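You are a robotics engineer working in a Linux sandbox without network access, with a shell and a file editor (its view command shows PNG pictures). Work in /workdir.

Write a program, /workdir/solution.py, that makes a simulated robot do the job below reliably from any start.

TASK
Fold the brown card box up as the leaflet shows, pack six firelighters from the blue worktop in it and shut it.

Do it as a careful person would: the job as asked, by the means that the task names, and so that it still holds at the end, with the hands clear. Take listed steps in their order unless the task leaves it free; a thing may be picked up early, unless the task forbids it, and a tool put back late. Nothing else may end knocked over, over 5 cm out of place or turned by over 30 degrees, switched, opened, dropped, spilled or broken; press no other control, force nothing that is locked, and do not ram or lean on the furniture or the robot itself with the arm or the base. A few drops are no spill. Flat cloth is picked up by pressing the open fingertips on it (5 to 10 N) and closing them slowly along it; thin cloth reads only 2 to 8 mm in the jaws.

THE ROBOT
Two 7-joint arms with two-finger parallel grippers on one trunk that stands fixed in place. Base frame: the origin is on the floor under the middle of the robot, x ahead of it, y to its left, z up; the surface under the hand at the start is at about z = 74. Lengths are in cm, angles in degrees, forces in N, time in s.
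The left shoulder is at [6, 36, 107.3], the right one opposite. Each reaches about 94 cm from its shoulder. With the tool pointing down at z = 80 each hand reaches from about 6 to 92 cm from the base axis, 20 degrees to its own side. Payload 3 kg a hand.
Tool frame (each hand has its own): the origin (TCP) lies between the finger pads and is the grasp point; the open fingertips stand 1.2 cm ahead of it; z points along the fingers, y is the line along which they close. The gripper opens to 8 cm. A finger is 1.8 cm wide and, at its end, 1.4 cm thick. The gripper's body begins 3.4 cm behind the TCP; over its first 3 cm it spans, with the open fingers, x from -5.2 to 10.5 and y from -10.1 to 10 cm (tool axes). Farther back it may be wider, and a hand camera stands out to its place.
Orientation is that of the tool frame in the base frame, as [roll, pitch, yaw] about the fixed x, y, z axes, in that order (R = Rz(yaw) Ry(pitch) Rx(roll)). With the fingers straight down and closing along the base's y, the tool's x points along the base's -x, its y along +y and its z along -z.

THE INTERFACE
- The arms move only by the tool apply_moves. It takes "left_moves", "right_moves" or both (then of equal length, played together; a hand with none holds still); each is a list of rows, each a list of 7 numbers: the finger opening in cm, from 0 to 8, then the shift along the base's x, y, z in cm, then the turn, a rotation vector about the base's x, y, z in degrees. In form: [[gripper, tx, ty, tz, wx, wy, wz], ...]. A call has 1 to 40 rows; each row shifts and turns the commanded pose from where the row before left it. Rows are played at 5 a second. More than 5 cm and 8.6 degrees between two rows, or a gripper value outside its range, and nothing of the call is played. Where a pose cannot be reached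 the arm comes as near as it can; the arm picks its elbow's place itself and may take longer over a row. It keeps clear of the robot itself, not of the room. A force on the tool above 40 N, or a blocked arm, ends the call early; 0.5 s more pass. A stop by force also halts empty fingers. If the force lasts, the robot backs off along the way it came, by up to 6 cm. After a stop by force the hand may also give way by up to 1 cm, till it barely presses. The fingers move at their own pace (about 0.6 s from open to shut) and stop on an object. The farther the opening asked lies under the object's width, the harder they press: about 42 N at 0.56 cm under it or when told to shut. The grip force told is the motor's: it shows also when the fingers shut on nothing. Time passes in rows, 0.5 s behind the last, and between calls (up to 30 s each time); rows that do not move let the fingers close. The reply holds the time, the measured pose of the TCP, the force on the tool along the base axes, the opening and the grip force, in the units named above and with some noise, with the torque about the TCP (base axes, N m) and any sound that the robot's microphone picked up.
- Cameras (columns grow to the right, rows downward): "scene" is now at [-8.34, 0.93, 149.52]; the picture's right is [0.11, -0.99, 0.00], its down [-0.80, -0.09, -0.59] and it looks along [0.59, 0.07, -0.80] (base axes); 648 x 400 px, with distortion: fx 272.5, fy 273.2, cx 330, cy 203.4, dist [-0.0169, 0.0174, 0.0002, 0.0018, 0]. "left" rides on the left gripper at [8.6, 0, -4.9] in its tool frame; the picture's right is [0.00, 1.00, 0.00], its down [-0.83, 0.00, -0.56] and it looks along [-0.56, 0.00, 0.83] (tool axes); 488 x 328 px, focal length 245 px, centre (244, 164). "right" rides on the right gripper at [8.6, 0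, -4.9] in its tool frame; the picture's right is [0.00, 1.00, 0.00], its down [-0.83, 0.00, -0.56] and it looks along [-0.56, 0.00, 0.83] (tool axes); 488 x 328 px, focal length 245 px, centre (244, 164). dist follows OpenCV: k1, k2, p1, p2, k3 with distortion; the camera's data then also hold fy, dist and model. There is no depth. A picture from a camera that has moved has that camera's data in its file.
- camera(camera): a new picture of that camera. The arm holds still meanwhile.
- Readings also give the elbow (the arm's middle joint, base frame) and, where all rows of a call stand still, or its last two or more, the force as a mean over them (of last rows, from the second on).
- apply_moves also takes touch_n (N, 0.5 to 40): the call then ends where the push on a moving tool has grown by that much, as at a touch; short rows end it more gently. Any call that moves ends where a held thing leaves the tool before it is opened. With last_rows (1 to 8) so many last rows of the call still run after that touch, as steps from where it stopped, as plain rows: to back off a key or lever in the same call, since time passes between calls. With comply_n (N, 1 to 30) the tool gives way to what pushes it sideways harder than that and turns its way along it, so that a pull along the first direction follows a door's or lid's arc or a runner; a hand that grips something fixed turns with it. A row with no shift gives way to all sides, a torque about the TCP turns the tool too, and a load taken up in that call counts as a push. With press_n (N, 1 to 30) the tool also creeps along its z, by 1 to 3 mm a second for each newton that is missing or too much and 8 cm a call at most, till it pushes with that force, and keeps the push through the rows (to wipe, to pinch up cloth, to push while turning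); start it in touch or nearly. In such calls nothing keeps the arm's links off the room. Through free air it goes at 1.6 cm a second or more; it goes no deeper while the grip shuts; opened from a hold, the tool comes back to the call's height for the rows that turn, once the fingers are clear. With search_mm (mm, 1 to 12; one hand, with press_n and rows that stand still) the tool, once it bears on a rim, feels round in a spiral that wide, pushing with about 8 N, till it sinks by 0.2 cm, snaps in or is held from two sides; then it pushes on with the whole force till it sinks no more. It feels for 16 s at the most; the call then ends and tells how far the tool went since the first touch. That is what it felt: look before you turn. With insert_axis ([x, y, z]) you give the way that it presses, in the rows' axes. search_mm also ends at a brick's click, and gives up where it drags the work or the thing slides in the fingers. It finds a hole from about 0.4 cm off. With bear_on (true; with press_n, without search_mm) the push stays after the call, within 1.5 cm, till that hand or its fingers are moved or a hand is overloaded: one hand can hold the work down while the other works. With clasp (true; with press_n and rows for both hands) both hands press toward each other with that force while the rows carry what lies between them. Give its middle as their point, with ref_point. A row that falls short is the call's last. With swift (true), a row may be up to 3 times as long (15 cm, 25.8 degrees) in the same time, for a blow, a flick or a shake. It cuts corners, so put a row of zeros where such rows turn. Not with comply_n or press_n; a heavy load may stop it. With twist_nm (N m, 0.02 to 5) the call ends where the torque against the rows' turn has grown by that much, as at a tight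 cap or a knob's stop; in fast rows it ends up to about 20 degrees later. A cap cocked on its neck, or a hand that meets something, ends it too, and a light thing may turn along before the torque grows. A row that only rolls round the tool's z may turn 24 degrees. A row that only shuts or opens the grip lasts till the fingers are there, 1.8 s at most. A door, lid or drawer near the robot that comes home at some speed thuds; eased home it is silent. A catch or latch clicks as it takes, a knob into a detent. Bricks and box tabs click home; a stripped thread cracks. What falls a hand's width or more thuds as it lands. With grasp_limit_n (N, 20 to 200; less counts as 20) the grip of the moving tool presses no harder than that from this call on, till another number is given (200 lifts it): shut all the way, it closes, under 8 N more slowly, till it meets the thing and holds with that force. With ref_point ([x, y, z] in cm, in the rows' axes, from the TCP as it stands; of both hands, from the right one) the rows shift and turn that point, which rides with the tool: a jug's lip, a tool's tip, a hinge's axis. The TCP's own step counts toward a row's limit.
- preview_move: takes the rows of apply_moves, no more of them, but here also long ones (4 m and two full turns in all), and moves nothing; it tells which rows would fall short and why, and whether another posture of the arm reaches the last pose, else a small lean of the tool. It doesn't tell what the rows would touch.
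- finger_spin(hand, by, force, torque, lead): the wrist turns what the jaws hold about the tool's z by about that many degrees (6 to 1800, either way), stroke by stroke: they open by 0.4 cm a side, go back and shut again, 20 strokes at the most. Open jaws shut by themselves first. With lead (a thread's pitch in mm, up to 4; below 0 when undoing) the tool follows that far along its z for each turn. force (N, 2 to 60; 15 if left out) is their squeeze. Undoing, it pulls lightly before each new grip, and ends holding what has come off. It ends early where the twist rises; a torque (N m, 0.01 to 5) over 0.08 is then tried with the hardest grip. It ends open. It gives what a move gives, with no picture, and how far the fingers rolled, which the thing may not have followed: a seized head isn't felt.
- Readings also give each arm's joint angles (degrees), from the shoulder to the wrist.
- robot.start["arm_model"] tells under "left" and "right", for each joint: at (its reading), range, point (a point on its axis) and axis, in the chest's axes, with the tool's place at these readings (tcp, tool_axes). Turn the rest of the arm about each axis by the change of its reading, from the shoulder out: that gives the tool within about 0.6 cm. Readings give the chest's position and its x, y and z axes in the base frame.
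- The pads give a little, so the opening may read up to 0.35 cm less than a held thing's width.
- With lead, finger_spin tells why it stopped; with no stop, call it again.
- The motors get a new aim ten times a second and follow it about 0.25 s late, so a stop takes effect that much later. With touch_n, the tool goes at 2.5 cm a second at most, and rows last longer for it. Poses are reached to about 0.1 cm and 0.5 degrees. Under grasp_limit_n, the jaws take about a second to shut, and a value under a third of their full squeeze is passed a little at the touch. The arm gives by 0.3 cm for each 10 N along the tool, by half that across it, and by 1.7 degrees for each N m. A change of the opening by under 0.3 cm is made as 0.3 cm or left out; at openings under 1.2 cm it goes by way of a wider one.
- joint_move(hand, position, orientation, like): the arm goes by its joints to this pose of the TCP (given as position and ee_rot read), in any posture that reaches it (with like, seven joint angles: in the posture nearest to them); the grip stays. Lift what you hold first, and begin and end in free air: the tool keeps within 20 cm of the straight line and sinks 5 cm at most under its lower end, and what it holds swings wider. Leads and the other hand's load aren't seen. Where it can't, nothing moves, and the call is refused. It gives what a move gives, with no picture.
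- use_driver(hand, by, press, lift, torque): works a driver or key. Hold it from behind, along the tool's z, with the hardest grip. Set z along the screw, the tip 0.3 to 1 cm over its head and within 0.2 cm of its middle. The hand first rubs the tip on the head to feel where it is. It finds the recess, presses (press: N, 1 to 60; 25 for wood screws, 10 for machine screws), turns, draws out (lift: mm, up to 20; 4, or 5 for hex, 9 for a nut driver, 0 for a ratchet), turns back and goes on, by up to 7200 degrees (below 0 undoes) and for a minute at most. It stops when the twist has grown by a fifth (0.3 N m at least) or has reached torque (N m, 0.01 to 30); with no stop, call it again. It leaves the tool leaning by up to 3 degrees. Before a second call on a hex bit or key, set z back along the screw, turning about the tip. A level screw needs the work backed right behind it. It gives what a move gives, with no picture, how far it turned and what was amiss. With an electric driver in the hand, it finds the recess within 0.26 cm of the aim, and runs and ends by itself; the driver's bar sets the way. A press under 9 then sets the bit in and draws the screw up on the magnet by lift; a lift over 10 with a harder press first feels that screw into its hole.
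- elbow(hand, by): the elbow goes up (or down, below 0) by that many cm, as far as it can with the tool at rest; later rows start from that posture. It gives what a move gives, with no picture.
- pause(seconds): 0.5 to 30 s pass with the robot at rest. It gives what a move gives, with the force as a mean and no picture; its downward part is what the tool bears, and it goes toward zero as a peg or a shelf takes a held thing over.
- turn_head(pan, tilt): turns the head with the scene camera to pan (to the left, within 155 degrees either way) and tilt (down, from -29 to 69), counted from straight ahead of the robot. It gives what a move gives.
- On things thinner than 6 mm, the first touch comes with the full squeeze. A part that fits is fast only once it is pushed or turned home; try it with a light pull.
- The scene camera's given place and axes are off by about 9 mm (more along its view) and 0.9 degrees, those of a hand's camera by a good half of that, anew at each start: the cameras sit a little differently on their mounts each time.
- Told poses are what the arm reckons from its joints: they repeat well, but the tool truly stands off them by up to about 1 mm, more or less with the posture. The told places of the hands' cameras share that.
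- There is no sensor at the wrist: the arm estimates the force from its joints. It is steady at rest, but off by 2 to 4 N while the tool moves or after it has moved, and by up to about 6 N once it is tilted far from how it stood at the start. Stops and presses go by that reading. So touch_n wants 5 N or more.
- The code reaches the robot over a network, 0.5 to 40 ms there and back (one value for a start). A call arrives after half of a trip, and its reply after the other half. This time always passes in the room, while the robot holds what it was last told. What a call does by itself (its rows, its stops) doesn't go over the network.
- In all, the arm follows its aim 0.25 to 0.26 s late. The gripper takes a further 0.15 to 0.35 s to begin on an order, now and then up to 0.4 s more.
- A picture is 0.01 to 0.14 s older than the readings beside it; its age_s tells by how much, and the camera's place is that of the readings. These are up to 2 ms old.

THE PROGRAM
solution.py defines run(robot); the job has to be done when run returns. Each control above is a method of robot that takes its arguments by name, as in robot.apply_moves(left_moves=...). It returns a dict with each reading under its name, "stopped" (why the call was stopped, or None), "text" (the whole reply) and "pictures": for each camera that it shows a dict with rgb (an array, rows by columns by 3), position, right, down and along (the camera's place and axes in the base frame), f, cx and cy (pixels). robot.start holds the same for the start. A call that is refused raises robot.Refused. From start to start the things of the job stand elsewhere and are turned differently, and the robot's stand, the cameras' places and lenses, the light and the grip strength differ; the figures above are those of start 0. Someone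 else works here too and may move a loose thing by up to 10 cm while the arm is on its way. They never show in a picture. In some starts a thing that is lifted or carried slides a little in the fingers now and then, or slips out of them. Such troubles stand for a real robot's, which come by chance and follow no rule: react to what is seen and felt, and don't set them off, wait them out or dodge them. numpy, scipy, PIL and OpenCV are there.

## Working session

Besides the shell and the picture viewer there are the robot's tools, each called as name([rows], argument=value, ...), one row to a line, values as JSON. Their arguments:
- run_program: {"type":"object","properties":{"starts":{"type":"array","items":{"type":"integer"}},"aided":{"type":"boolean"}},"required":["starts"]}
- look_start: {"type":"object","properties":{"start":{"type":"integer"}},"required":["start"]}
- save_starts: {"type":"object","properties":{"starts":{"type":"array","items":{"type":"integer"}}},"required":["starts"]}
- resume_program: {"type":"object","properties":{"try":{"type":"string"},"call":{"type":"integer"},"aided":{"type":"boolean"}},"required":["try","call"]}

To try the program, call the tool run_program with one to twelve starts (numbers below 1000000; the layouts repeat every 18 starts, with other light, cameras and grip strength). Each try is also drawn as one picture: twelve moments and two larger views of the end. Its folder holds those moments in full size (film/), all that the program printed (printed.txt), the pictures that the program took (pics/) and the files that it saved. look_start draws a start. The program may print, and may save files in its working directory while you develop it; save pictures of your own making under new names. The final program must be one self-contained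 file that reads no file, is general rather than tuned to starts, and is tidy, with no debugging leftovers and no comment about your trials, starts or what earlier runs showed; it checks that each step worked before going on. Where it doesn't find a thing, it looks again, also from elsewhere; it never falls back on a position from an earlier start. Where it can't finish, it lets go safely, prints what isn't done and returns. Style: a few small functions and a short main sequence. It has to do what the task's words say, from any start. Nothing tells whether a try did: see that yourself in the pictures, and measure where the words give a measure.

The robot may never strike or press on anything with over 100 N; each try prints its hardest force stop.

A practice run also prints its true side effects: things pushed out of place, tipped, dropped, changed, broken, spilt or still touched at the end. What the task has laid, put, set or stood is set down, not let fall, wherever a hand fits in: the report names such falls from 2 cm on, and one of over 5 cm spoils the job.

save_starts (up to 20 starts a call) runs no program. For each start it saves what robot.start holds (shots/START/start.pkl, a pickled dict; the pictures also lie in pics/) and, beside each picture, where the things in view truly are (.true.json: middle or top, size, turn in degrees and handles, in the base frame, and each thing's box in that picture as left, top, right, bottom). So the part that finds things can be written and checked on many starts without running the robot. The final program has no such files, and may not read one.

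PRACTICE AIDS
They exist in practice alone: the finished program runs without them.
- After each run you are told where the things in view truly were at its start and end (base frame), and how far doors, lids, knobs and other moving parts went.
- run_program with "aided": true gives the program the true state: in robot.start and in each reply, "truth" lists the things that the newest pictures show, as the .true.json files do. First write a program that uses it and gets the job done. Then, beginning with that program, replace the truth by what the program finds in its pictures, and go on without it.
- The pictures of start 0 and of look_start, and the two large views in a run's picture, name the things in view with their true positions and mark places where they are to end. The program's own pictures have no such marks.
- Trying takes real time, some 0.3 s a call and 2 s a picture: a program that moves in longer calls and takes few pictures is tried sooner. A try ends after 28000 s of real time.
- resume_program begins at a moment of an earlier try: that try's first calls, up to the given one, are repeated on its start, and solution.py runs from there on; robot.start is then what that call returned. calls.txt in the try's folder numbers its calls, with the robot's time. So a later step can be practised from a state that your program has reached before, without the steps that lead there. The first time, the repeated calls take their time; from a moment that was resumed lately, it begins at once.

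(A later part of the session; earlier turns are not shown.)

```bash
cd /workdir; f(){ cut -c1-${1:-150} | sed 's/Ls:.*Rbe:[0-9/]*//'; }; for s in 4 5; do echo == $s; awk '/DO breaking/,/PRINT/' runs/063_start$s/log.txt | f; done; echo == 2; awk '/DO raising the left/,/XXX/' runs/063_start2/log.txt | grep -E 'LOOK|TEXT|steer:65[45]' | cut -c1-200 | head -20
```

```text
== 4
DO breaking the wall's top 432
   . 435 break_top:831 r g3.16 F[-1  0  1] [42.4  7.  74.2  0. ] 
   . 436 break_top:832 r g3.16 F[-1  0  0] [42.4  7.  74.2  0. ] 
   . 437 pinch:221 r g0.37 F[-1  0  4] [42.5  7.  74.2  0. ] top:26 inner:23
   . 438 break_top:836 r g0.31 F[-2 -2 10] [42.4  7.1 74.2  1. ] top:71 inner:21 front:29
   . 439 break_top:838 l g7.96 F[ 1 -2  0] r g0.31 F[-2 -2  9] [42.4  7.1 74.2  1. ] 
   . 440 break_top:839 r g0.31 F[0 2 2] [42.6  7.  74.2  0. ] top:55 inner:17 front:21
   . 441 break_top:840 r g2.99 F[0 1 0] [42.6  7.  74.2  1. ] top:40 inner:23
   . 442 break_top:841 r g2.99 F[-2  0 -1] [42.6  7.  74.2  1. ] 
LOOK 449 t=854 [42.6  7.1  0.5] err [-0.02  0.08 -0.51] front:21/20 top:37/40 inner:25/23 
DO locking the front wall 449
   . 452 hold_down:689 l g0.00 F[-1  0  0] [42.6  7.  74.2  1. ] 
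   . 453 press:227 l g0.00 F[0 0 5] [42.6  7.  74.2  0. ] 
   . 454 press:230 l g0.00 F[-6  2 19] [42.7  7.  74.2  0. ] 
   . 456 roll_over:872 r g2.86 F[-1 -1  2] [42.7  7.  74.2  0. ] 
  TEXT 457 ['roll_over:873', 'lock_front:885'] right hand out of reach, approached as far as the arm can: row 23 (row 23: the arm would meet the other
   . 457 roll_over:873 r g2.89 F[-3  0  4] [42.7  7.  74.2  1. ] inner:42 Rs:86 top:65 front:40
   . 458 roll_over:874 r g2.92 F[-8 -4 18] [42.7  7.  74.2  1. ] Rfe:81 inner:47 Rs:89 front:26 top:80
   . 459 roll_over:875 l g0.00 F[ 1 -1  0] [43.7  7.  74.2  0. ] front:13 top:78
   . 460 roll_over:875 l g0.00 F[ 0 -1  0] [43.8  7.  74.2  0. ] 
   . 461 squeeze:854 r g2.07 F[-5  0  6] [44.4  7.2 74.2  1. ] Rfe:65 Rs:87
   . 462 squeeze:854 r g1.56 F[-2  3  4] [44.6  7.  76.5  0. ] Rfe:72 inner:44 top:76 front:26 Rs:84
   . 463 roll_over:877 l g0.00 F[ 0 -1  0] r g1.60 F[-2  1  4] [44.6  7.  76.5  0. ] 
   . 464 squeeze:854 r g2.24 F[-8  2 13] [45.7  6.8 76.6 -1. ] Rfe:57 inner:40 top:66 front:20 Rs:80 back:-2
   . 465 squeeze:854 r g2.89 F[0 2 3] [47.   5.8 74.3 -2. ] Rfe:45 top:48 inner:33 front:11 Rs:77
   . 466 squeeze:854 r g2.24 F[1 1 2] [47.   5.8 74.2 -2. ] Rfe:37 top:43 inner:31
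   . 467 squeeze:854 r g1.73 F[0 2 3] [46.9  5.8 74.2 -2. ] Rfe:35 top:50
   . 468 squeeze:854 r g1.50 F[0 2 3] [46.7  5.6 74.2 -3. ] top:54 Rs:75
   . 469 pinch:221 r g1.33 F[-2  2  4] [46.7  5.5 74.1 -3. ] top:57 inner:25 back:0
   . 471 lock_front:892 l g0.00 F[ 0 -1  3] [47.   5.2 74.1 -4. ] Rfe:33 Lfe:81 front:8 Rs:74
   . 472 press:227 l g0.00 F[ 0 -1  4] [47.1  5.2 74.2 -4. ] 
   . 473 press:230 l g0.00 F[-4  3 18] [47.3  5.2 74.3 -3. ] Rfe:29 inner:33 front:1 Rs:80
   . 474 lock_front:897 r g1.22 F[-1  1  0] [47.7  5.3 74.2 -3. ] inner:44 top:44 Rs:75
   . 475 lock_front:897 r g0.34 F[2 5 0] [47.7  5.2 74.2 -3. ] Rfe:27 inner:48 top:42
   . 476 lock_front:897 r g1.05 F[-1  2  0] [47.7  5.3 74.2 -3. ] 
   . 477 press:227 l g0.00 F[-2  0  5] [47.7  5.3 74.2 -3. ] inner:40 top:44
   . 478 press:230 l g0.00 F[-4  1 30] [47.7  5.3 74.2 -3. ] inner:54 top:34
   . 479 lock_front:897 r g1.05 F[ 0  1 -1] [47.7  5.3 74.2 -3. ] 
   . 480 lock_front:897 r g0.34 F[2 2 0] [47.7  5.3 74.2 -3. ] inner:60 top:29
   . 481 lock_front:897 r g1.05 F[-1  1  0] [47.7  5.3 74.2 -3. ] 
   . 482 press:227 l g0.00 F[-2  1  8] [47.8  5.3 74.2 -3. ] inner:43 top:42
   . 483 press:230 l g0.00 F[-4  4 28] [47.8  5.3 74.2 -3. ] inner:61 top:27
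   . 484 lock_front:897 r g1.05 F[-1  1  0] [47.8  5.3 74.2 -3. ] 
   . 485 lock_front:897 r g0.34 F[1 0 2] [47.8  5.3 74.2 -4. ] inner:63
   . 486 lock_front:897 r g1.05 F[ 0 -1  1] [47.7  5.3 74.2 -4. ] top:25
   . 487 lock_front:900 r g2.96 F[ 0 -1  1] [47.7  5.3 74.2 -4. ] Rfe:33
   . 488 lock_front:901 l g0.00 F[-3  2 26] r g2.96 F[ 0 -1  1] [47.7  5.3 74.2 -4. ] 
   . 489 lock_front:902 l g0.00 F[ 0 -1 -1] [48.   4.8 74.2 -6. ] inner:33 top:36 front:7
   . 490 lock_front:903 r g2.96 F[0 0 1] [47.9  4.7 74.2 -6. ] Rfe:47
LOOK 496 t=948 [47.8  4.7 -5.9] err [-0.09 -0.01  0.07] front:9/8 top:53/36 inner:16/33 
DO locking the front wall 496
   . 499 hold_down:689 l g0.00 F[ 1 -2  2] [47.9  4.7 74.2 -6. ] 
   . 500 press:227 l g0.00 F[0 1 7] [47.9  4.6 74.2 -6. ] 
   . 501 press:230 l g0.00 F[-5  4 21] [48.1  4.6 74.2 -6. ] 
   . 503 roll_over:872 r g2.96 F[0 0 1] [48.1  4.5 74.2 -6. ] 
  TEXT 504 ['roll_over:873', 'lock_front:885'] right hand out of reach, approached as far as the arm can: row 22 (row 22: the arm would meet the other
   . 504 roll_over:873 r g2.69 F[-2  0  1] [48.1  4.5 74.2 -6. ] Rfe:63 inner:48 front:16 top:63
   . 505 roll_over:874 r g2.69 F[-3 -1  3] [48.1  4.5 74.2 -6. ] Rfe:70 inner:55 front:8 top:72 Rs:80
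   . 506 roll_over:875 l g0.00 F[0 0 0] [48.1  4.5 74.2 -6. ] 
   . 507 roll_over:875 l g0.00 F[0 0 1] [48.1  4.5 74.2 -6. ] 
   . 508 squeeze:854 r g1.97 F[-2  0  3] [49.9  4.  74.4 -7. ] Rfe:57 inner:50 top:64
   . 509 squeeze:854 r g1.56 F[-1  0  3] [49.9  3.9 75.8 -8. ] Rfe:63 front:18 Rs:78
   . 510 roll_over:877 l g0.00 F[0 0 1] r g1.56 F[-1  0  3] [49.9  3.9 75.8 -8. ] 
   . 511 squeeze:854 r g2.07 F[0 0 1] [51.2  3.8 74.2 -6. ] Rfe:36 inner:36 top:44 front:10
   . 512 squeeze:854 r g2.75 F[0 0 1] [51.2  3.7 74.2 -5. ] Rfe:40
   . 513 squeeze:854 r g2.28 F[-2  0  1] [51.2  3.6 74.2 -5. ] Rfe:36
   . 514 squeeze:854 r g1.73 F[-3  2  4] [ 51.5   2.8  74.2 -10. ] top:48
   . 515 squeeze:854 r g0.99 F[-2  0  3] [ 51.5   2.1  74.2 -11. ] Rfe:34 top:51
   . 516 pinch:221 r g0.31 F[-1 -1  1] [51.4  2.5 74.2 -6. ] inner:33 front:8
PRINT 516 locking the front wall: the fingers missed their hold
== 5
DO breaking the wall's top 396
   . 399 break_top:831 r g3.22 F[ 0 -1  1] [42.4  7.  74.2  0. ] 
   . 400 break_top:832 r g3.22 F[-2 -2  1] [42.4  7.  74.2  0. ] 
   . 401 pinch:221 r g0.30 F[-2 -3  4] [42.4  7.  74.2  0. ] top:29 inner:19
   . 402 break_top:831 r g3.18 F[-1 -2  0] [42.5  7.  74.2  0. ] top:10 inner:23
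   . 403 break_top:832 r g3.18 F[-2  0  1] [42.5  7.  74.2  0. ] 
   . 404 pinch:221 r g0.41 F[-1 -1  6] [42.4  7.  74.2  0. ] top:37 inner:18 front:20
   . 405 break_top:836 r g0.30 F[ 0  0 12] [42.2  7.1 74.2  1. ] top:89 inner:6 front:25
   . 406 break_top:838 l g7.99 F[ 0  0 -1] r g0.30 F[ 0  0 12] [42.2  7.1 74.2  1. ] 
   . 407 break_top:839 r g0.30 F[ 1 -1  2] [42.5  7.  74.2  0. ] top:66 inner:10 front:16
   . 408 break_top:840 r g3.00 F[ 0 -1  1] [42.5  7.  74.2  0. ] top:51 inner:15
   . 409 break_top:841 r g3.00 F[0 0 0] [42.5  7.  74.2  0. ] 
LOOK 416 t=816 [42.4  7.   0.4] err [-0.1   0.03  0.42] front:21/17 top:39/51 inner:26/15 
DO locking the front wall 416
   . 419 hold_down:689 l g0.00 F[0 1 1] [42.5  7.  74.2  0. ] 
   . 420 press:227 l g0.00 F[-2  0  6] [42.6  7.  74.2  0. ] 
   . 421 press:230 l g0.00 F[-5  3 18] [42.6  7.  74.2  0. ] 
   . 423 roll_over:872 r g2.81 F[0 0 2] [42.7  7.  74.2  0. ] 
  TEXT 424 ['roll_over:873', 'lock_front:885'] right hand out of reach, approached as far as the arm can: row 23 (row 23: the arm would meet the other
   . 424 roll_over:873 r g2.81 F[-2 -1  5] [42.7  6.9 74.2  0. ] inner:33 top:79 front:22
   . 425 roll_over:874 r g2.81 F[ 1 -2  6] [42.7  6.9 74.2  0. ] inner:40 front:10 top:92
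   . 426 roll_over:875 l g0.00 F[1 0 0] [42.7  6.9 74.2  0. ] 
   . 427 roll_over:875 l g0.00 F[ 0  0 -1] [42.7  6.9 74.2  0. ] 
   . 428 squeeze:854 r g1.92 F[-1 -1  4] [43.2  6.9 74.2  1. ] Rfe:86 front:14 top:94
   . 429 squeeze:854 r g1.59 F[ 0 -2  8] [43.2  6.9 74.4  1. ] 
   . 430 roll_over:877 l g0.00 F[ 0  0 -1] r g1.59 F[ 0 -1  7] [43.2  6.9 74.4  1. ] 
   . 431 squeeze:854 r g2.07 F[0 1 6] [43.1  6.9 75.   1. ] Rfe:93 front:8 top:113
   . 432 squeeze:854 r g2.77 F[ 2 -2  8] [43.   6.9 74.6  0. ] Rfe:100 inner:42 front:4 top:132
   . 433 squeeze:854 r g2.37 F[2 1 5] [42.9  6.9 74.4  0. ] 
   . 434 squeeze:854 r g1.66 F[2 1 6] [42.7  7.  74.3  0. ] front:1 top:134
   . 435 squeeze:854 r g0.30 F[ 2 -2  5] [40.1  8.1 74.2 12. ] Rfe:101 front:5 Lfe:102
   . 436 pinch:221 r g0.30 F[ 0 -1  7] [40.1  8.1 74.2 12. ] 
PRINT 436 locking the front wall: the fingers missed their hold
== 2
LOOK 169 t=298 [50.4 -0.1 90.2] err [ 0.11 -0.07  0.22] Ls:70/68
   . 174 steer:654 r g0.29 F[-1  1  4] [ 65.2   0.1  74.2 180. ] 
   . 175 steer:655 r g2.98 F[-1  1  2] [ 65.2   0.1  74.2 180. ] Ls:68
LOOK 183 t=325 [  65.2    0.1 -179.8] err [ 0.02 -0.01  0.15] Ls:70/68
  TEXT 188 ['steer:654', 'carry:668'] right hand out of reach, approached as far as the arm can: row 18 (row 18: the arm is stretched; short by 1.0 cm and 4.0 degrees)
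   . 188 steer:654 r g0.29 F[ 0 -1  1] [ 61.    5.5  74.2 251. ] 
   . 189 steer:655 r g2.98 F[ 0 -1  2] [ 61.    5.5  74.2 251. ] 
LOOK 196 t=347 [  58.7    5.6 -110. ] err [ 0.06  0.02 -0.05] Ls:70/68
  TEXT 201 ['steer:654', 'carry:668'] right hand out of reach, approached as far as the arm can: row 5 (row 5: the arm is stretched; short by 0.8 cm and 4.0 degrees)
   . 201 steer:654 r g0.29 F[-2  0  1] [ 61.2   5.5  74.2 250. ] 
   . 202 steer:655 r g2.98 F[-2  0  2] [ 61.2   5.5  74.2 250. ] 
LOOK 209 t=366 [  58.7    5.5 -109.7] err [0.08 0.01 0.32] Ls:70/68
  TEXT 214 ['steer:654', 'carry:668'] right hand out of reach, approached as far as the arm can: row 5 (row 5: the arm is stretched; short by 0.9 cm and 4.0 degrees)
   . 214 steer:654 r g0.29 F[-2 -1  1] [ 61.    5.5  74.2 251. ] 
   . 215 steer:655 r g2.98 F[-2 -1  1] [ 61.    5.5  74.2 251. ] Ls:68
LOOK 222 t=384 [  58.8    5.6 -109. ] err [ 0.1   0.04 -0.01] Ls:70/68
  TEXT 227 ['steer:654', 'carry:668'] right hand out of reach, approached as far as the arm can: row 5 (row 5: the arm is stretched; short by 1.0 cm and 4.0 degrees)
   . 227 steer:654 r g0.29 F[-2  0  2] [ 61.1   5.6  74.2 251. ] 
   . 228 steer:655 r g2.98 F[-2  1  2] [ 61.    5.5  74.2 251. ] 
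LOOK 235 t=404 [  58.1    5.3 -109.3] err [0.1  0.01 0.69] Ls:70/68
```

```bash
cd /workdir && wc -l src/* dev/*.py && cat src/p1_motion.py
```

```text
   247 src/p1_motion.py
   316 src/p2_vision.py
   402 src/p3_steps.py
   173 src/p4_main.py
    72 dev/a_base.py
    23 dev/b_truth.py
    12 dev/build.py
    13 dev/c1.py
   248 dev/c_ops.py
    16 dev/e1.py
    17 dev/e10.py
    16 dev/e11.py
     5 dev/e12.py
    14 dev/e13.py
     9 dev/e14.py
    25 dev/e15.py
    17 dev/e16.py
    10 dev/e17.py
     4 dev/e18.py
     6 dev/e19.py
    39 dev/e2.py
     5 dev/e20.py
     6 dev/e21.py
    33 dev/e22.py
    50 dev/e23.py
    36 dev/e24.py
     4 dev/e25.py
     4 dev/e26.py
    14 dev/e27.py
    28 dev/e28.py
     8 dev/e29.py
    48 dev/e3.py
    44 dev/e30.py
    40 dev/e31.py
    14 dev/e32.py
    25 dev/e33.py
    48 dev/e4.py
    49 dev/e5.py
    51 dev/e6.py
    10 dev/e7.py
    19 dev/e8.py
     8 dev/e9.py
     6 dev/ed.py
    14 dev/edges.py
    83 dev/hooks.py
    30 dev/lib.py
    53 dev/lib0.py
    89 dev/lib1.py
     7 dev/show.py
     6 dev/t1.py
    19 dev/t2.py
    13 dev/t3.py
     3 dev/t4.py
    19 dev/v1.py
    25 dev/v2.py
    13 dev/v3.py
    22 dev/v4.py
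     8 dev/v5.py
    19 dev/v6.py
     5 dev/v7.py
  2662 total
"""Fold a roll-end card box, pack six firelighters in it and shut it.

Lengths are in cm and angles in degrees. The box has its own frame: the origin lies on
the worktop under the middle of its base, u runs toward the lid and v to the left.
"""
import cv2
import numpy as np
from scipy.optimize import least_squares
from scipy.spatial.transform import Rotation

TABLE, CARD = 74.0, 0.3
TIP, FINGER, HALF_FINGER = 1.22, 1.4, 0.88   # tips ahead of the TCP, thickness, half width
HANDS = ("left", "right")
SIGN = {"left": 1, "right": -1}
OTHER = {"left": "right", "right": "left"}


class Failed(Exception):
    """A step did not go as it should."""


# ---------------------------------------------------------------- geometry

def sin(a):
    return np.sin(np.radians(a))


def cos(a):
    return np.cos(np.radians(a))


def unit(a):
    return np.array([cos(a), sin(a)])


def heading(d):
    return np.degrees(np.arctan2(d[1], d[0]))


def wrap(a):
    return (a + 180) % 360 - 180


def rx(a):
    return Rotation.from_euler("x", a, degrees=True)


def ry(a):
    return Rotation.from_euler("y", a, degrees=True)


def rz(a):
    return Rotation.from_euler("z", a, degrees=True)


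def down(azimuth):
    """Fingers straight down, with the hand's camera toward the azimuth."""
    return rz(azimuth - 180) * ry(180)


def put(point, turn, opening, part=(0, 0, 0)):
    """The pose that brings a part of the tool, given in tool axes, to a point."""
    return np.array(point, float) - turn.apply(part), turn, opening


def raised(pose, by):
    return (pose[0] + (0, 0, by), *pose[1:])


def lean_and_azimuth(turn):
    z = turn.apply([0, 0, 1])
    axis = np.cross([0, 0, -1], z)
    size = np.linalg.norm(axis)
    lean = axis / max(size, 1e-9) * np.arctan2(size, -z[2])
    return lean, heading((Rotation.from_rotvec(-lean) * turn).apply([1, 0, 0]))


def from_shoulder(hand, point):
    return np.array([point[0] - 6, point[1] - 36 * SIGN[hand]])


def twist(hand, point, azimuth):
    """How far the wrist is wound up; it can go from about -25 to 295."""
    return (SIGN[hand] * (azimuth - heading(from_shoulder(hand, point))) + 45) % 360 - 45


class Frame:
    """An upright frame on the worktop."""

    def __init__(self, x, y, yaw):
        self.origin, self.yaw, self.turn = np.array([x, y, TABLE]), yaw, rz(yaw)

    def __call__(self, *point):
        return self.origin + self.turn.apply(point)

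    def put(self, point, turn, opening, part=(0, 0, 0)):
        return put(self(*point), self.turn * turn, opening, part)

    def moved(self, pose, *by):
        return (pose[0] + self.turn.apply(by), *pose[1:])


# ---------------------------------------------------------------- arms

class Arms:
    """Moves the hands along ways: lists of poses (position, orientation, opening)."""

    def __init__(self, robot):
        self.robot, self.reply, self.clicks = robot, robot.start, 0
        self.aim = {hand: (*self.pose(hand), 8) for hand in HANDS}

    def call(self, control, **arguments):
        try:
            reply = getattr(self.robot, control)(**arguments)
        except self.robot.Refused as refusal:
            raise Failed(f"the robot refused a call: {refusal}") from refusal
        self.reply = {**self.reply, **reply}
        self.clicks += sum(line.count("click") for line in reply["text"].splitlines()
                           if line.startswith("heard"))
        return reply

    def pose(self, hand):
        return (np.array(self.reply[hand + "_position"], float),
                Rotation.from_euler("xyz", self.reply[hand + "_ee_rot"], degrees=True))

    def force(self, hand):
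        return np.array(self.reply[hand + "_wrist_force"])

    def width(self, hand):
        return self.reply[hand + "_grip_width"]

    def take_stock(self, *hands):
        """Go on from where the hands really are."""
        for hand in hands:
            self.aim[hand] = (*self.pose(hand), self.aim[hand][2])

    def rows(self, hand, way, step, turn):
        rows = []
        for goal in way:
            shift = goal[0] - self.aim[hand][0]
            spin = (goal[1] * self.aim[hand][1].inv()).as_rotvec(degrees=True)
            n = int(max(np.linalg.norm(shift) / step, np.linalg.norm(spin) / turn) - 1e-6) + 1
            rows += [[float(x) for x in (goal[2], *shift / n, *spin / n)]] * n
            self.aim[hand] = goal
        return rows

    def move(self, ways, step=4.5, turn=8, **options):
        """Play the ways from the last aim on; tell why that stopped, if it did."""
        rows = {hand: self.rows(hand, way, step, turn) for hand, way in ways.items()}
        n = max(map(len, rows.values()))
        for played in rows.values():
            played += [[played[-1][0], 0, 0, 0, 0, 0, 0]] * (n - len(played))
        for i in range(0, n, 40):
            moves = {hand + "_moves": played[i:i + 40] for hand, played in rows.items()}
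            if self.call("apply_moves", **moves, **options)["stopped"]:
                self.take_stock(*HANDS)
                return self.reply["stopped"]
        return None

    def work(self, ways, step=4.5, turn=8, **options):
        """Play ways that nothing should stop."""
        stopped = self.move(ways, step, turn, **options)
        if stopped:
            raise Failed(stopped)

    def is_at(self, hand, goal):
        position, turn = self.pose(hand)
        return (np.linalg.norm(position - goal[0]) < 0.6
                and np.degrees((turn * goal[1].inv()).magnitude()) < 5)

    def go(self, ways, step=4.5):
        """Move through free air and make sure that the hands arrive."""
        for _ in range(2):
            self.take_stock(*ways)
            self.work(ways, step)
            if all(self.is_at(hand, way[-1]) for hand, way in ways.items()):
                return
            ways = {hand: way[-1:] for hand, way in ways.items()}
        raise Failed("a hand could not get to its place")

    def travel(self, goals, height=95):
        """Go up, across and down, winding the wrists the way they can go."""
        ways = {}
        for hand, goal in goals.items():
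            start, turn = self.pose(hand)
            start[2] = max(start[2], height)
            end = np.array([*goal[0][:2], max(goal[0][2], height)])
            (lean0, azimuth0), (lean1, azimuth1) = lean_and_azimuth(turn), lean_and_azimuth(goal[1])
            twist0, twist1 = twist(hand, start, azimuth0), twist(hand, end, azimuth1)
            ways[hand] = [(start, turn, self.aim[hand][2])]
            for t in np.linspace(0, 1, 2 + int(abs(twist1 - twist0) / 60))[1:]:
                point = start + t * (end - start)
                azimuth = (heading(from_shoulder(hand, point))
                           + SIGN[hand] * (twist0 + t * (twist1 - twist0)))
                lean = Rotation.from_rotvec(lean0 + t * (lean1 - lean0))
                ways[hand].append((point, lean * down(azimuth), goal[2]))
            ways[hand].append(goal)
        self.go(ways)

    def rest(self):
        """Take the hands aside, and unwind an arm whose posture has drifted."""
        homes = {hand: put([52, 40 * s, 101], down(90 * s), 8) for hand, s in SIGN.items()}
        try:
            self.travel(homes)
        except Failed:
            if min(self.pose(hand)[0][2] for hand in HANDS) < 94:
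                raise
        for hand, home in homes.items():
            joints = self.reply[hand + "_joint angles"]
            if abs(joints[0] - joints[2]) > 20 or not self.is_at(hand, home):
                self.call("joint_move", hand=hand, position=home[0].tolist(),
                          orientation=home[1].as_euler("xyz", degrees=True).tolist(),
                          like=[0, 0, 0, 130, 0, 50, -90])
                self.take_stock(hand)

    def grip(self, hand, opening, rows=2, **options):
        return self.move({hand: [(*self.aim[hand][:2], opening)] * rows}, **options)

    def pinch(self, hand, force, least=0.1, most=0.7):
        """Shut the jaws and make sure that they hold something of the expected width."""
        self.grip(hand, 0, 3, grasp_limit_n=force)
        if not least < self.width(hand) < most:
            raise Failed("the fingers missed their hold")

    def press(self, hand, force, **options):
        """Bear on what lies just under the fingers, gently at first."""
        self.grip(hand, self.aim[hand][2], 6, press_n=6)
        for _ in range(3):
            self.take_stock(hand)
            if not self.grip(hand, self.aim[hand][2], 8, press_n=force, **options):
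                return self.take_stock(hand)
        raise Failed("a hand could not bear on the box")

    def let_go(self):
        """Loosen both hands, draw them back along their fingers and take them aside."""
        self.take_stock(*HANDS)
        ways = {}
        for hand in HANDS:
            position, turn = self.pose(hand)
            opening = min(self.width(hand) + 2.2, 8) if self.width(hand) > 0.15 else 0
            ways[hand] = [(position, turn, opening)] * 4
            ways[hand].append((position - turn.apply([0, 0, 5]), turn, opening))
        self.move(ways, 1.5)
        self.rest()

    def wait(self, seconds):
        self.call("pause", seconds=seconds)
```

```bash
cd /workdir && cat src/p2_vision.py
```

```text
# ---------------------------------------------------------------- the box

def mirrored(half):
    return half + [(u, -v) for u, v in reversed(half)]


def panels():
    """Name: (parent, a point of the crease, outward direction, outline in the flat blank)."""
    table = {
        "base": (None, (0, 0), 0, mirrored([(-7.16, 9.15), (7.17, 9.15)])),
        "front": ("base", (-7.16, 0), 180, mirrored([(-11.06, 9.15), (-7.16, 9.15)])),
        "top": ("front", (-11.06, 0), 180, mirrored([(-11.71, 8.7), (-11.06, 8.7)])),
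        "inner": ("top", (-11.71, 0), 180, mirrored([(-15.3, 8.7), (-11.71, 8.7)])),
        "back": ("base", (7.17, 0), 0, mirrored([(7.17, 9.15), (11.1, 9.15)])),
        "lid": ("back", (11.05, 0), 0, mirrored([(11.05, 8.75), (24.39, 8.75)])),
        "flap": ("lid", (24.39, 0), 0, mirrored([(24.39, 8.15), (27.43, 7.05)])),
    }
    for side, s in SIGN.items():
        for name, parent, (u, v), outward, outline in (
            (" side", "base", (0, 9.15), 90,
             [(-6.83, 9.15), (6.83, 9.15), (6.83, 13.05), (-6.83, 13.05)]),
            (" front ear", side + " side", (-6.83, 11), 180,
             [(-6.83, 9.4), (-6.83, 12.85), (-9.7, 12.85), (-11.75, 11.9), (-11.75, 9.4)]),
            (" back ear", side + " side", (6.83, 11), 0,
             [(6.83, 9.4), (6.83, 12.85), (9.55, 12.85), (11.55, 11.8), (11.55, 9.4)]),
            (" wing", "lid", (19.5, 8.7), 90,
             [(11.8, 8.7), (12.6, 10.1), (13.8, 11.1), (15.3, 11.7), (22.5, 11.7), (23.7, 8.7)]),
            (" tab", "inner", (0, 0), 0, [(-15.6, 3.2), (-15.6, 6.7), (-15.3, 6.7), (-15.3, 3.2)]),
        ):
            table[side + name] = (parent, (u, s * v), s * outward, [(a, s * b) for a, b in outline])
    return table


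PANELS = panels()
SLABS = {name: np.array([(u, v, z) for z in (0, CARD) for u, v in panel[3]])
         for name, panel in PANELS.items()}
FOLDS = [name for name in PANELS if name != "base" and "tab" not in name]


def placings(box):
    """Every panel's turn and shift, for a box given by x, y, yaw and its fold angles."""
    placed = {None: (rz(box["yaw"]).as_matrix(), np.array([box["x"], box["y"], TABLE]))}
    for name, (parent, hinge, outward, _) in PANELS.items():
        axis = np.array([sin(outward), -cos(outward), 0])
        fold = cv2.Rodrigues(axis * np.radians(box.get(name, 0)))[0]
        pivot = np.array([*hinge, CARD / 2])
        turn, shift = placed[parent]
        placed[name] = turn @ fold, shift + turn @ (pivot - fold @ pivot)
    return placed


def corners(box):
    placed = placings(box)
    return [SLABS[name] @ placed[name][0].T + placed[name][1] for name in PANELS]


# ---------------------------------------------------------------- pictures

def thick(mask, size):
    """What is left of a mask without its slivers."""
    return cv2.erode(mask.astype("u1"), np.ones((size, size))) > 0


class View:
    """One picture. The mount is how far its camera sits off the place that is told."""

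    def __init__(self, camera, picture, mount):
        self.camera, self.picture, self.mount = camera, picture, mount
        rgb = picture["rgb"] if camera == "scene" else picture["rgb"][:224]   # not the fingers
        rgb = cv2.GaussianBlur(rgb.astype("f4"), (0, 0), 0.7)
        hue = (rgb[..., 0] - rgb[..., 2]) / (rgb.sum(2) + 20)
        worktop = np.median(rgb[hue < np.percentile(hue, 12)], axis=0)
        rgb *= worktop.mean() / worktop
        self.warmth = rgb[..., 0] - rgb[..., 2]
        self.hue = self.warmth / (rgb.sum(2) + 20)   # grey 0.08, card 0.23, firelighter 0.33
        self.blue = (self.hue < 0.04) & (rgb.sum(2) > 0.4 * worktop.sum())
        self.brown = self.hue > 0.15
        self.card = self.brown & thick(~thick(self.hue > 0.29, 3), 7)

    def project(self, points, mount=None):
        told, mount = self.picture, self.mount if mount is None else mount
        axes = np.array([told["right"], told["down"], told["along"]], float)
        local = (points - np.array(told["position"])) @ axes.T - mount[:3]
        local = local @ cv2.Rodrigues(np.radians(mount[3:]))[0]
        flat = local[..., :2] / np.maximum(local[..., 2:], 1)
        k1, k2, p1, p2, _ = told.get("dist", [0] * 5)
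        r2 = np.minimum((flat ** 2).sum(-1, keepdims=True), 4)
        flat = flat * (1 + k1 * r2 + k2 * r2 ** 2 + 2 * flat @ [[p2], [p1]]) + r2 * [p2, p1]
        return flat * [told["f"], told.get("fy", told["f"])] + [told["cx"], told["cy"]]

    def read(self, image, pixels):
        pixels = pixels.astype("f4")
        return cv2.remap(image.astype("f4"), pixels[..., 0], pixels[..., 1], cv2.INTER_LINEAR)

    def plan(self, xs, ys, height):
        """The pixels of a level grid."""
        return self.project(np.stack(np.meshgrid(xs, ys, TABLE + height, indexing="ij"), -1)[:, :, 0])

    def draw(self, solids):
        mask = np.zeros(self.hue.shape, "u1")
        for solid in solids:
            hull = cv2.convexHull((self.project(solid) * 16).astype("i4"))
            cv2.fillConvexPoly(mask, hull, 1, shift=4)
        return mask > 0

    def misfit(self, solids):
        """The pixels that gainsay the solids' being there."""
        return np.where(self.draw(solids), ~self.brown, self.card)

    def shows(self, solids):
        drawn = self.draw(solids)
        wrong = thick(self.misfit(solids), 5) & ~thick(~drawn, 21)
        return wrong.sum() < 0.004 * drawn.sum()

    def outline(self, solids):
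        """Points on the outer rim of the solids: pairs of corners, shares and normals."""
        pairs, shares, first = [], [], 0
        pixels = self.project(np.concatenate(solids))
        for solid in solids:
            hull = first + cv2.convexHull(pixels[first:first + len(solid)].astype("f4"),
                                          returnPoints=False)[:, 0]
            for a, b in zip(hull, np.roll(hull, -1)):
                n = int(min(np.linalg.norm(pixels[b] - pixels[a]), 600) / 4)
                pairs += [(a, b)] * n
                shares += [(i + 0.5) / n for i in range(n)]
            first += len(solid)
        pairs, shares = np.array(pairs, int).reshape(-1, 2), np.array(shares)[:, None]
        along = pixels[pairs[:, 1]] - pixels[pairs[:, 0]]
        normals = along[:, ::-1] * [1, -1] / np.linalg.norm(along, axis=1, keepdims=True)
        points = pixels[pairs[:, 0]] + shares * along
        beyond = points[:, None] + normals[:, None] * [[2], [4]]
        free = self.read(self.draw(solids), beyond).max(1) < 0.1
        return pairs[free], shares[free], normals[free], points[free]

    def rim(self, points, normals, reach):
        """How far along each normal brown gives way to something else, and whether it does."""
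        steps = np.arange(-reach - 2, reach + 2.1, 0.5)
        lines = points[:, None] + normals[:, None] * steps[:, None]
        warmth, hue = self.read(self.warmth, lines), self.read(self.hue, lines)
        inside = self.read(np.ones_like(self.hue), lines).min(1) > 0.99
        drop = (hue[:, :-8] - hue[:, 8:]) * (hue[:, :-8] > 0.15) * (hue[:, 8:] < 0.13)
        rows, best = np.arange(len(points)), (drop * (1 - 0.02 * abs(steps[4:-4]))).argmax(1)
        found = inside & (drop[rows, best] > 0.09)
        around = warmth[rows[:, None], best[:, None] + np.arange(9)]
        high, low = around[:, :1], around[:, -1:]
        share = np.clip((around - low) / np.maximum(high - low, 1), 0, 1).sum(1)
        return steps[best] + 0.5 * (share - 0.5), found

    def firelighters(self, edge):
        """The middles of the bright orange rings between the worktop's edge and the leaflet."""
        xs, ys = np.arange(edge - 3, edge + 52, 0.1), np.arange(-68, 68, 0.1)
        pixels = self.plan(xs, ys, 2.7)
        r = 0.1 * np.hypot(*np.mgrid[-29:30, -29:30])
        face, around = (r > 0.9) & (r < 2.2), (r > 2.35) & (r < 2.9)

        def mean(image, ring):
            return cv2.filter2D(self.read(image, pixels), -1, ring / ring.sum())

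        score = mean(self.warmth, face) - mean(self.warmth, around)
        peaks = (score == cv2.dilate(score, np.ones((55, 55)))) & (mean(self.hue, r < 1.7) > 0.27)
        return [np.array([xs[i], ys[j]]) for i, j in np.argwhere(peaks & (score > 13))
                if xs[i] < edge + 49]

    def edges(self):
        """Where the worktop ends toward the robot, along a number of lines."""
        xs = np.arange(41.5, 17, -0.05)
        pixels = self.plan(xs, np.arange(-30, 31, 2), 0)
        blue, brown = self.read(self.blue, pixels), self.read(self.brown, pixels)
        inside = self.read(np.ones_like(self.hue), pixels) > 0.99
        return [xs[i] for j, i in enumerate(np.argmax(blue < 0.5, axis=0))
                if inside[:i + 20, j].all() and not brown[:i + 20, j].any()]


def search(views, box, steps):
    """Change the box's numbers, one at a time and ever finer, till it covers what is seen."""
    def cost(trial):
        solids = corners(trial)
        return (sum(view.misfit(solids).sum() for view in views)
                + sum(30 * abs(trial[name] - box[name]) / step for name, step in steps.items()))

    best = box
    for share in (1, 1, 0.4, 0.4, 0.15):
        for name, step in steps.items():
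            values = best[name] + share * step * np.arange(-3, 4)
            best = min(({**best, name: value} for value in values
                        if name not in FOLDS or -20 <= value <= 135), key=cost)
    return best


def refine(views, box, spread, mounts=(), reaches=(6, 3, 2)):
    """Fit the box, and the mounts of the named cameras, to the rims in the views.

    The spread tells which of the box's numbers are free, and how far off each may be.
    """
    names = list(spread)
    cameras = {view.camera: view.mount for view in views if view.camera in mounts}
    guess = np.concatenate([[box[name] for name in names], *cameras.values()])
    scale = np.concatenate([list(spread.values()), np.ones(6 * len(cameras))])

    def unpack(values):
        return ({**box, **dict(zip(names, values))},
                dict(zip(cameras, values[len(names):].reshape(-1, 6))))

    def misses(values):
        trial, moved = unpack(values)
        points, found = np.concatenate(corners(trial)), []
        for view, (pairs, shares, normals, seen) in zip(views, rims):
            spots = points[pairs[:, 0]] * (1 - shares) + points[pairs[:, 1]] * shares
            found.append(((view.project(spots, moved.get(view.camera)) - seen) * normals).sum(1))
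        return np.concatenate([*found, (values - guess) / scale])

    values = guess
    for reach in reaches:
        rims, solids = [], corners(unpack(values)[0])
        for view in views:
            pairs, shares, normals, points = view.outline(solids)
            offsets, found = view.rim(points, normals, reach)
            seen = points + normals * offsets[:, None]
            rims.append((pairs[found], shares[found], normals[found], seen[found]))
        values = least_squares(misses, values, loss="cauchy", f_scale=reach / 3,
                               x_scale=scale, max_nfev=12).x
        for camera, mount in unpack(values)[1].items():
            cameras[camera][:] = mount
    return unpack(values)[0]


PLACE = {"x": 4, "y": 4, "yaw": 10}


def locate(view, box):
    """Search for the box all over the worktop, turned any way."""
    starts = ({**box, "x": 48, "y": 0, "yaw": yaw} for yaw in range(0, 360, 60))
    return min((search([view], start, PLACE) for start in starts),
               key=lambda found: view.misfit(corners(found)).sum())


class Job:
    """What is known of the box and the worktop, and the looks that keep it up to date."""

    def __init__(self, robot):
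        self.arms, self.edge, self.scene = Arms(robot), None, None
        self.mounts = {camera: np.zeros(6) for camera in ("scene", *HANDS)}
        self.box = dict.fromkeys([*PLACE, *FOLDS], 0.0)

    @property
    def frame(self):
        return Frame(*(self.box[name] for name in PLACE))

    def spot(self, panel, u, v, z, **angles):
        """Where a point of the flat blank lies in the box's frame, with these folds changed."""
        turn, shift = placings({**self.box, **dict.fromkeys(PLACE, 0), **angles})[panel]
        return turn @ (u, v, z) + shift - (0, 0, TABLE)

    def view(self, camera):
        picture = self.arms.call("camera", camera=camera)["pictures"][camera]
        return View(camera, picture, self.mounts[camera])

    def overview(self):
        self.arms.rest()
        self.scene = self.view("scene")

    def side_views(self, forward=0, height=101):
        """Look at the box with both hands, from its left and right."""
        x, y, _ = self.frame(6, 0, 0)
        x, y = np.clip(x, 43, 60) + forward, np.clip(y, -14, 14)
        self.arms.travel({hand: put([x, y + 19 * s, height], down(90 * s), 8)
                          for hand, s in SIGN.items()})
        return [self.view(hand) for hand in HANDS]

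    def survey(self):
        """Find the flat blank, tune the cameras on it and measure the worktop's edge."""
        for forward in (0, 4, -1):
            for mount in self.mounts.values():
                mount[:] = 0
            self.overview()
            self.box = locate(self.scene, self.box)
            views, middle = self.side_views(forward, 104), self.frame(6, 0, 0)
            for hand, s in SIGN.items():
                self.arms.rest()
                for azimuth, distance, tilt, shift in ((75, 36, 10, 2), (100, 36, 0, -14),
                                                       (120, 30, 34, -3), (185, 38, 0, 3)):
                    turn = rz(azimuth * s) * ry(-tilt) * down(0)
                    target = (np.clip(middle[0], 52, 56) + shift, s * max(s * middle[1], 0), TABLE)
                    eye = target - distance * turn.apply([-0.65, 0, 0.76])
                    self.arms.travel({hand: put(eye, turn, 8, (8.6, 0, -4.9))})
                    views.append(self.view(hand))
            self.overview()
            self.box = refine([self.scene, *views], self.box, PLACE, self.mounts, (16, 10, 6, 3, 2))
            edges = views[0].edges() + views[1].edges()
            if len(edges) > 5 and all(view.shows(corners(self.box)) for view in views):
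                self.edge = np.median(edges)
                return
        raise Failed("the flat blank was not found")

    def look(self, folds=()):
        """Measure the box anew, and above all the folds that have been worked on."""
        for forward, height in ((0, 101), (5, 106), (-1, 110)):
            self.overview()
            self.box = search([self.scene], self.box, PLACE)
            views = [self.scene, *self.side_views(forward, height)]
            self.box = search(views, self.box,
                              {**dict.fromkeys(folds, 25), "x": 0.5, "y": 0.5, "yaw": 1.5})
            spread = {name: 5 if name in folds else 0.5 for name in FOLDS}
            self.box = refine(views, self.box, {**spread, **PLACE})
            if all(view.shows(corners(self.box)) for view in views):
                return self.arms.rest()
            self.box, folds = locate(self.scene, self.box), FOLDS
        raise Failed("the box could not be made out")

    def approach(self, goals):
        """Bring hands near the box, and see that the box has stayed where it was."""
        self.arms.travel(goals)
        if thick(self.scene.card & self.view("scene").blue, 3).sum() > 20:
            raise Failed("the box has been moved")
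```

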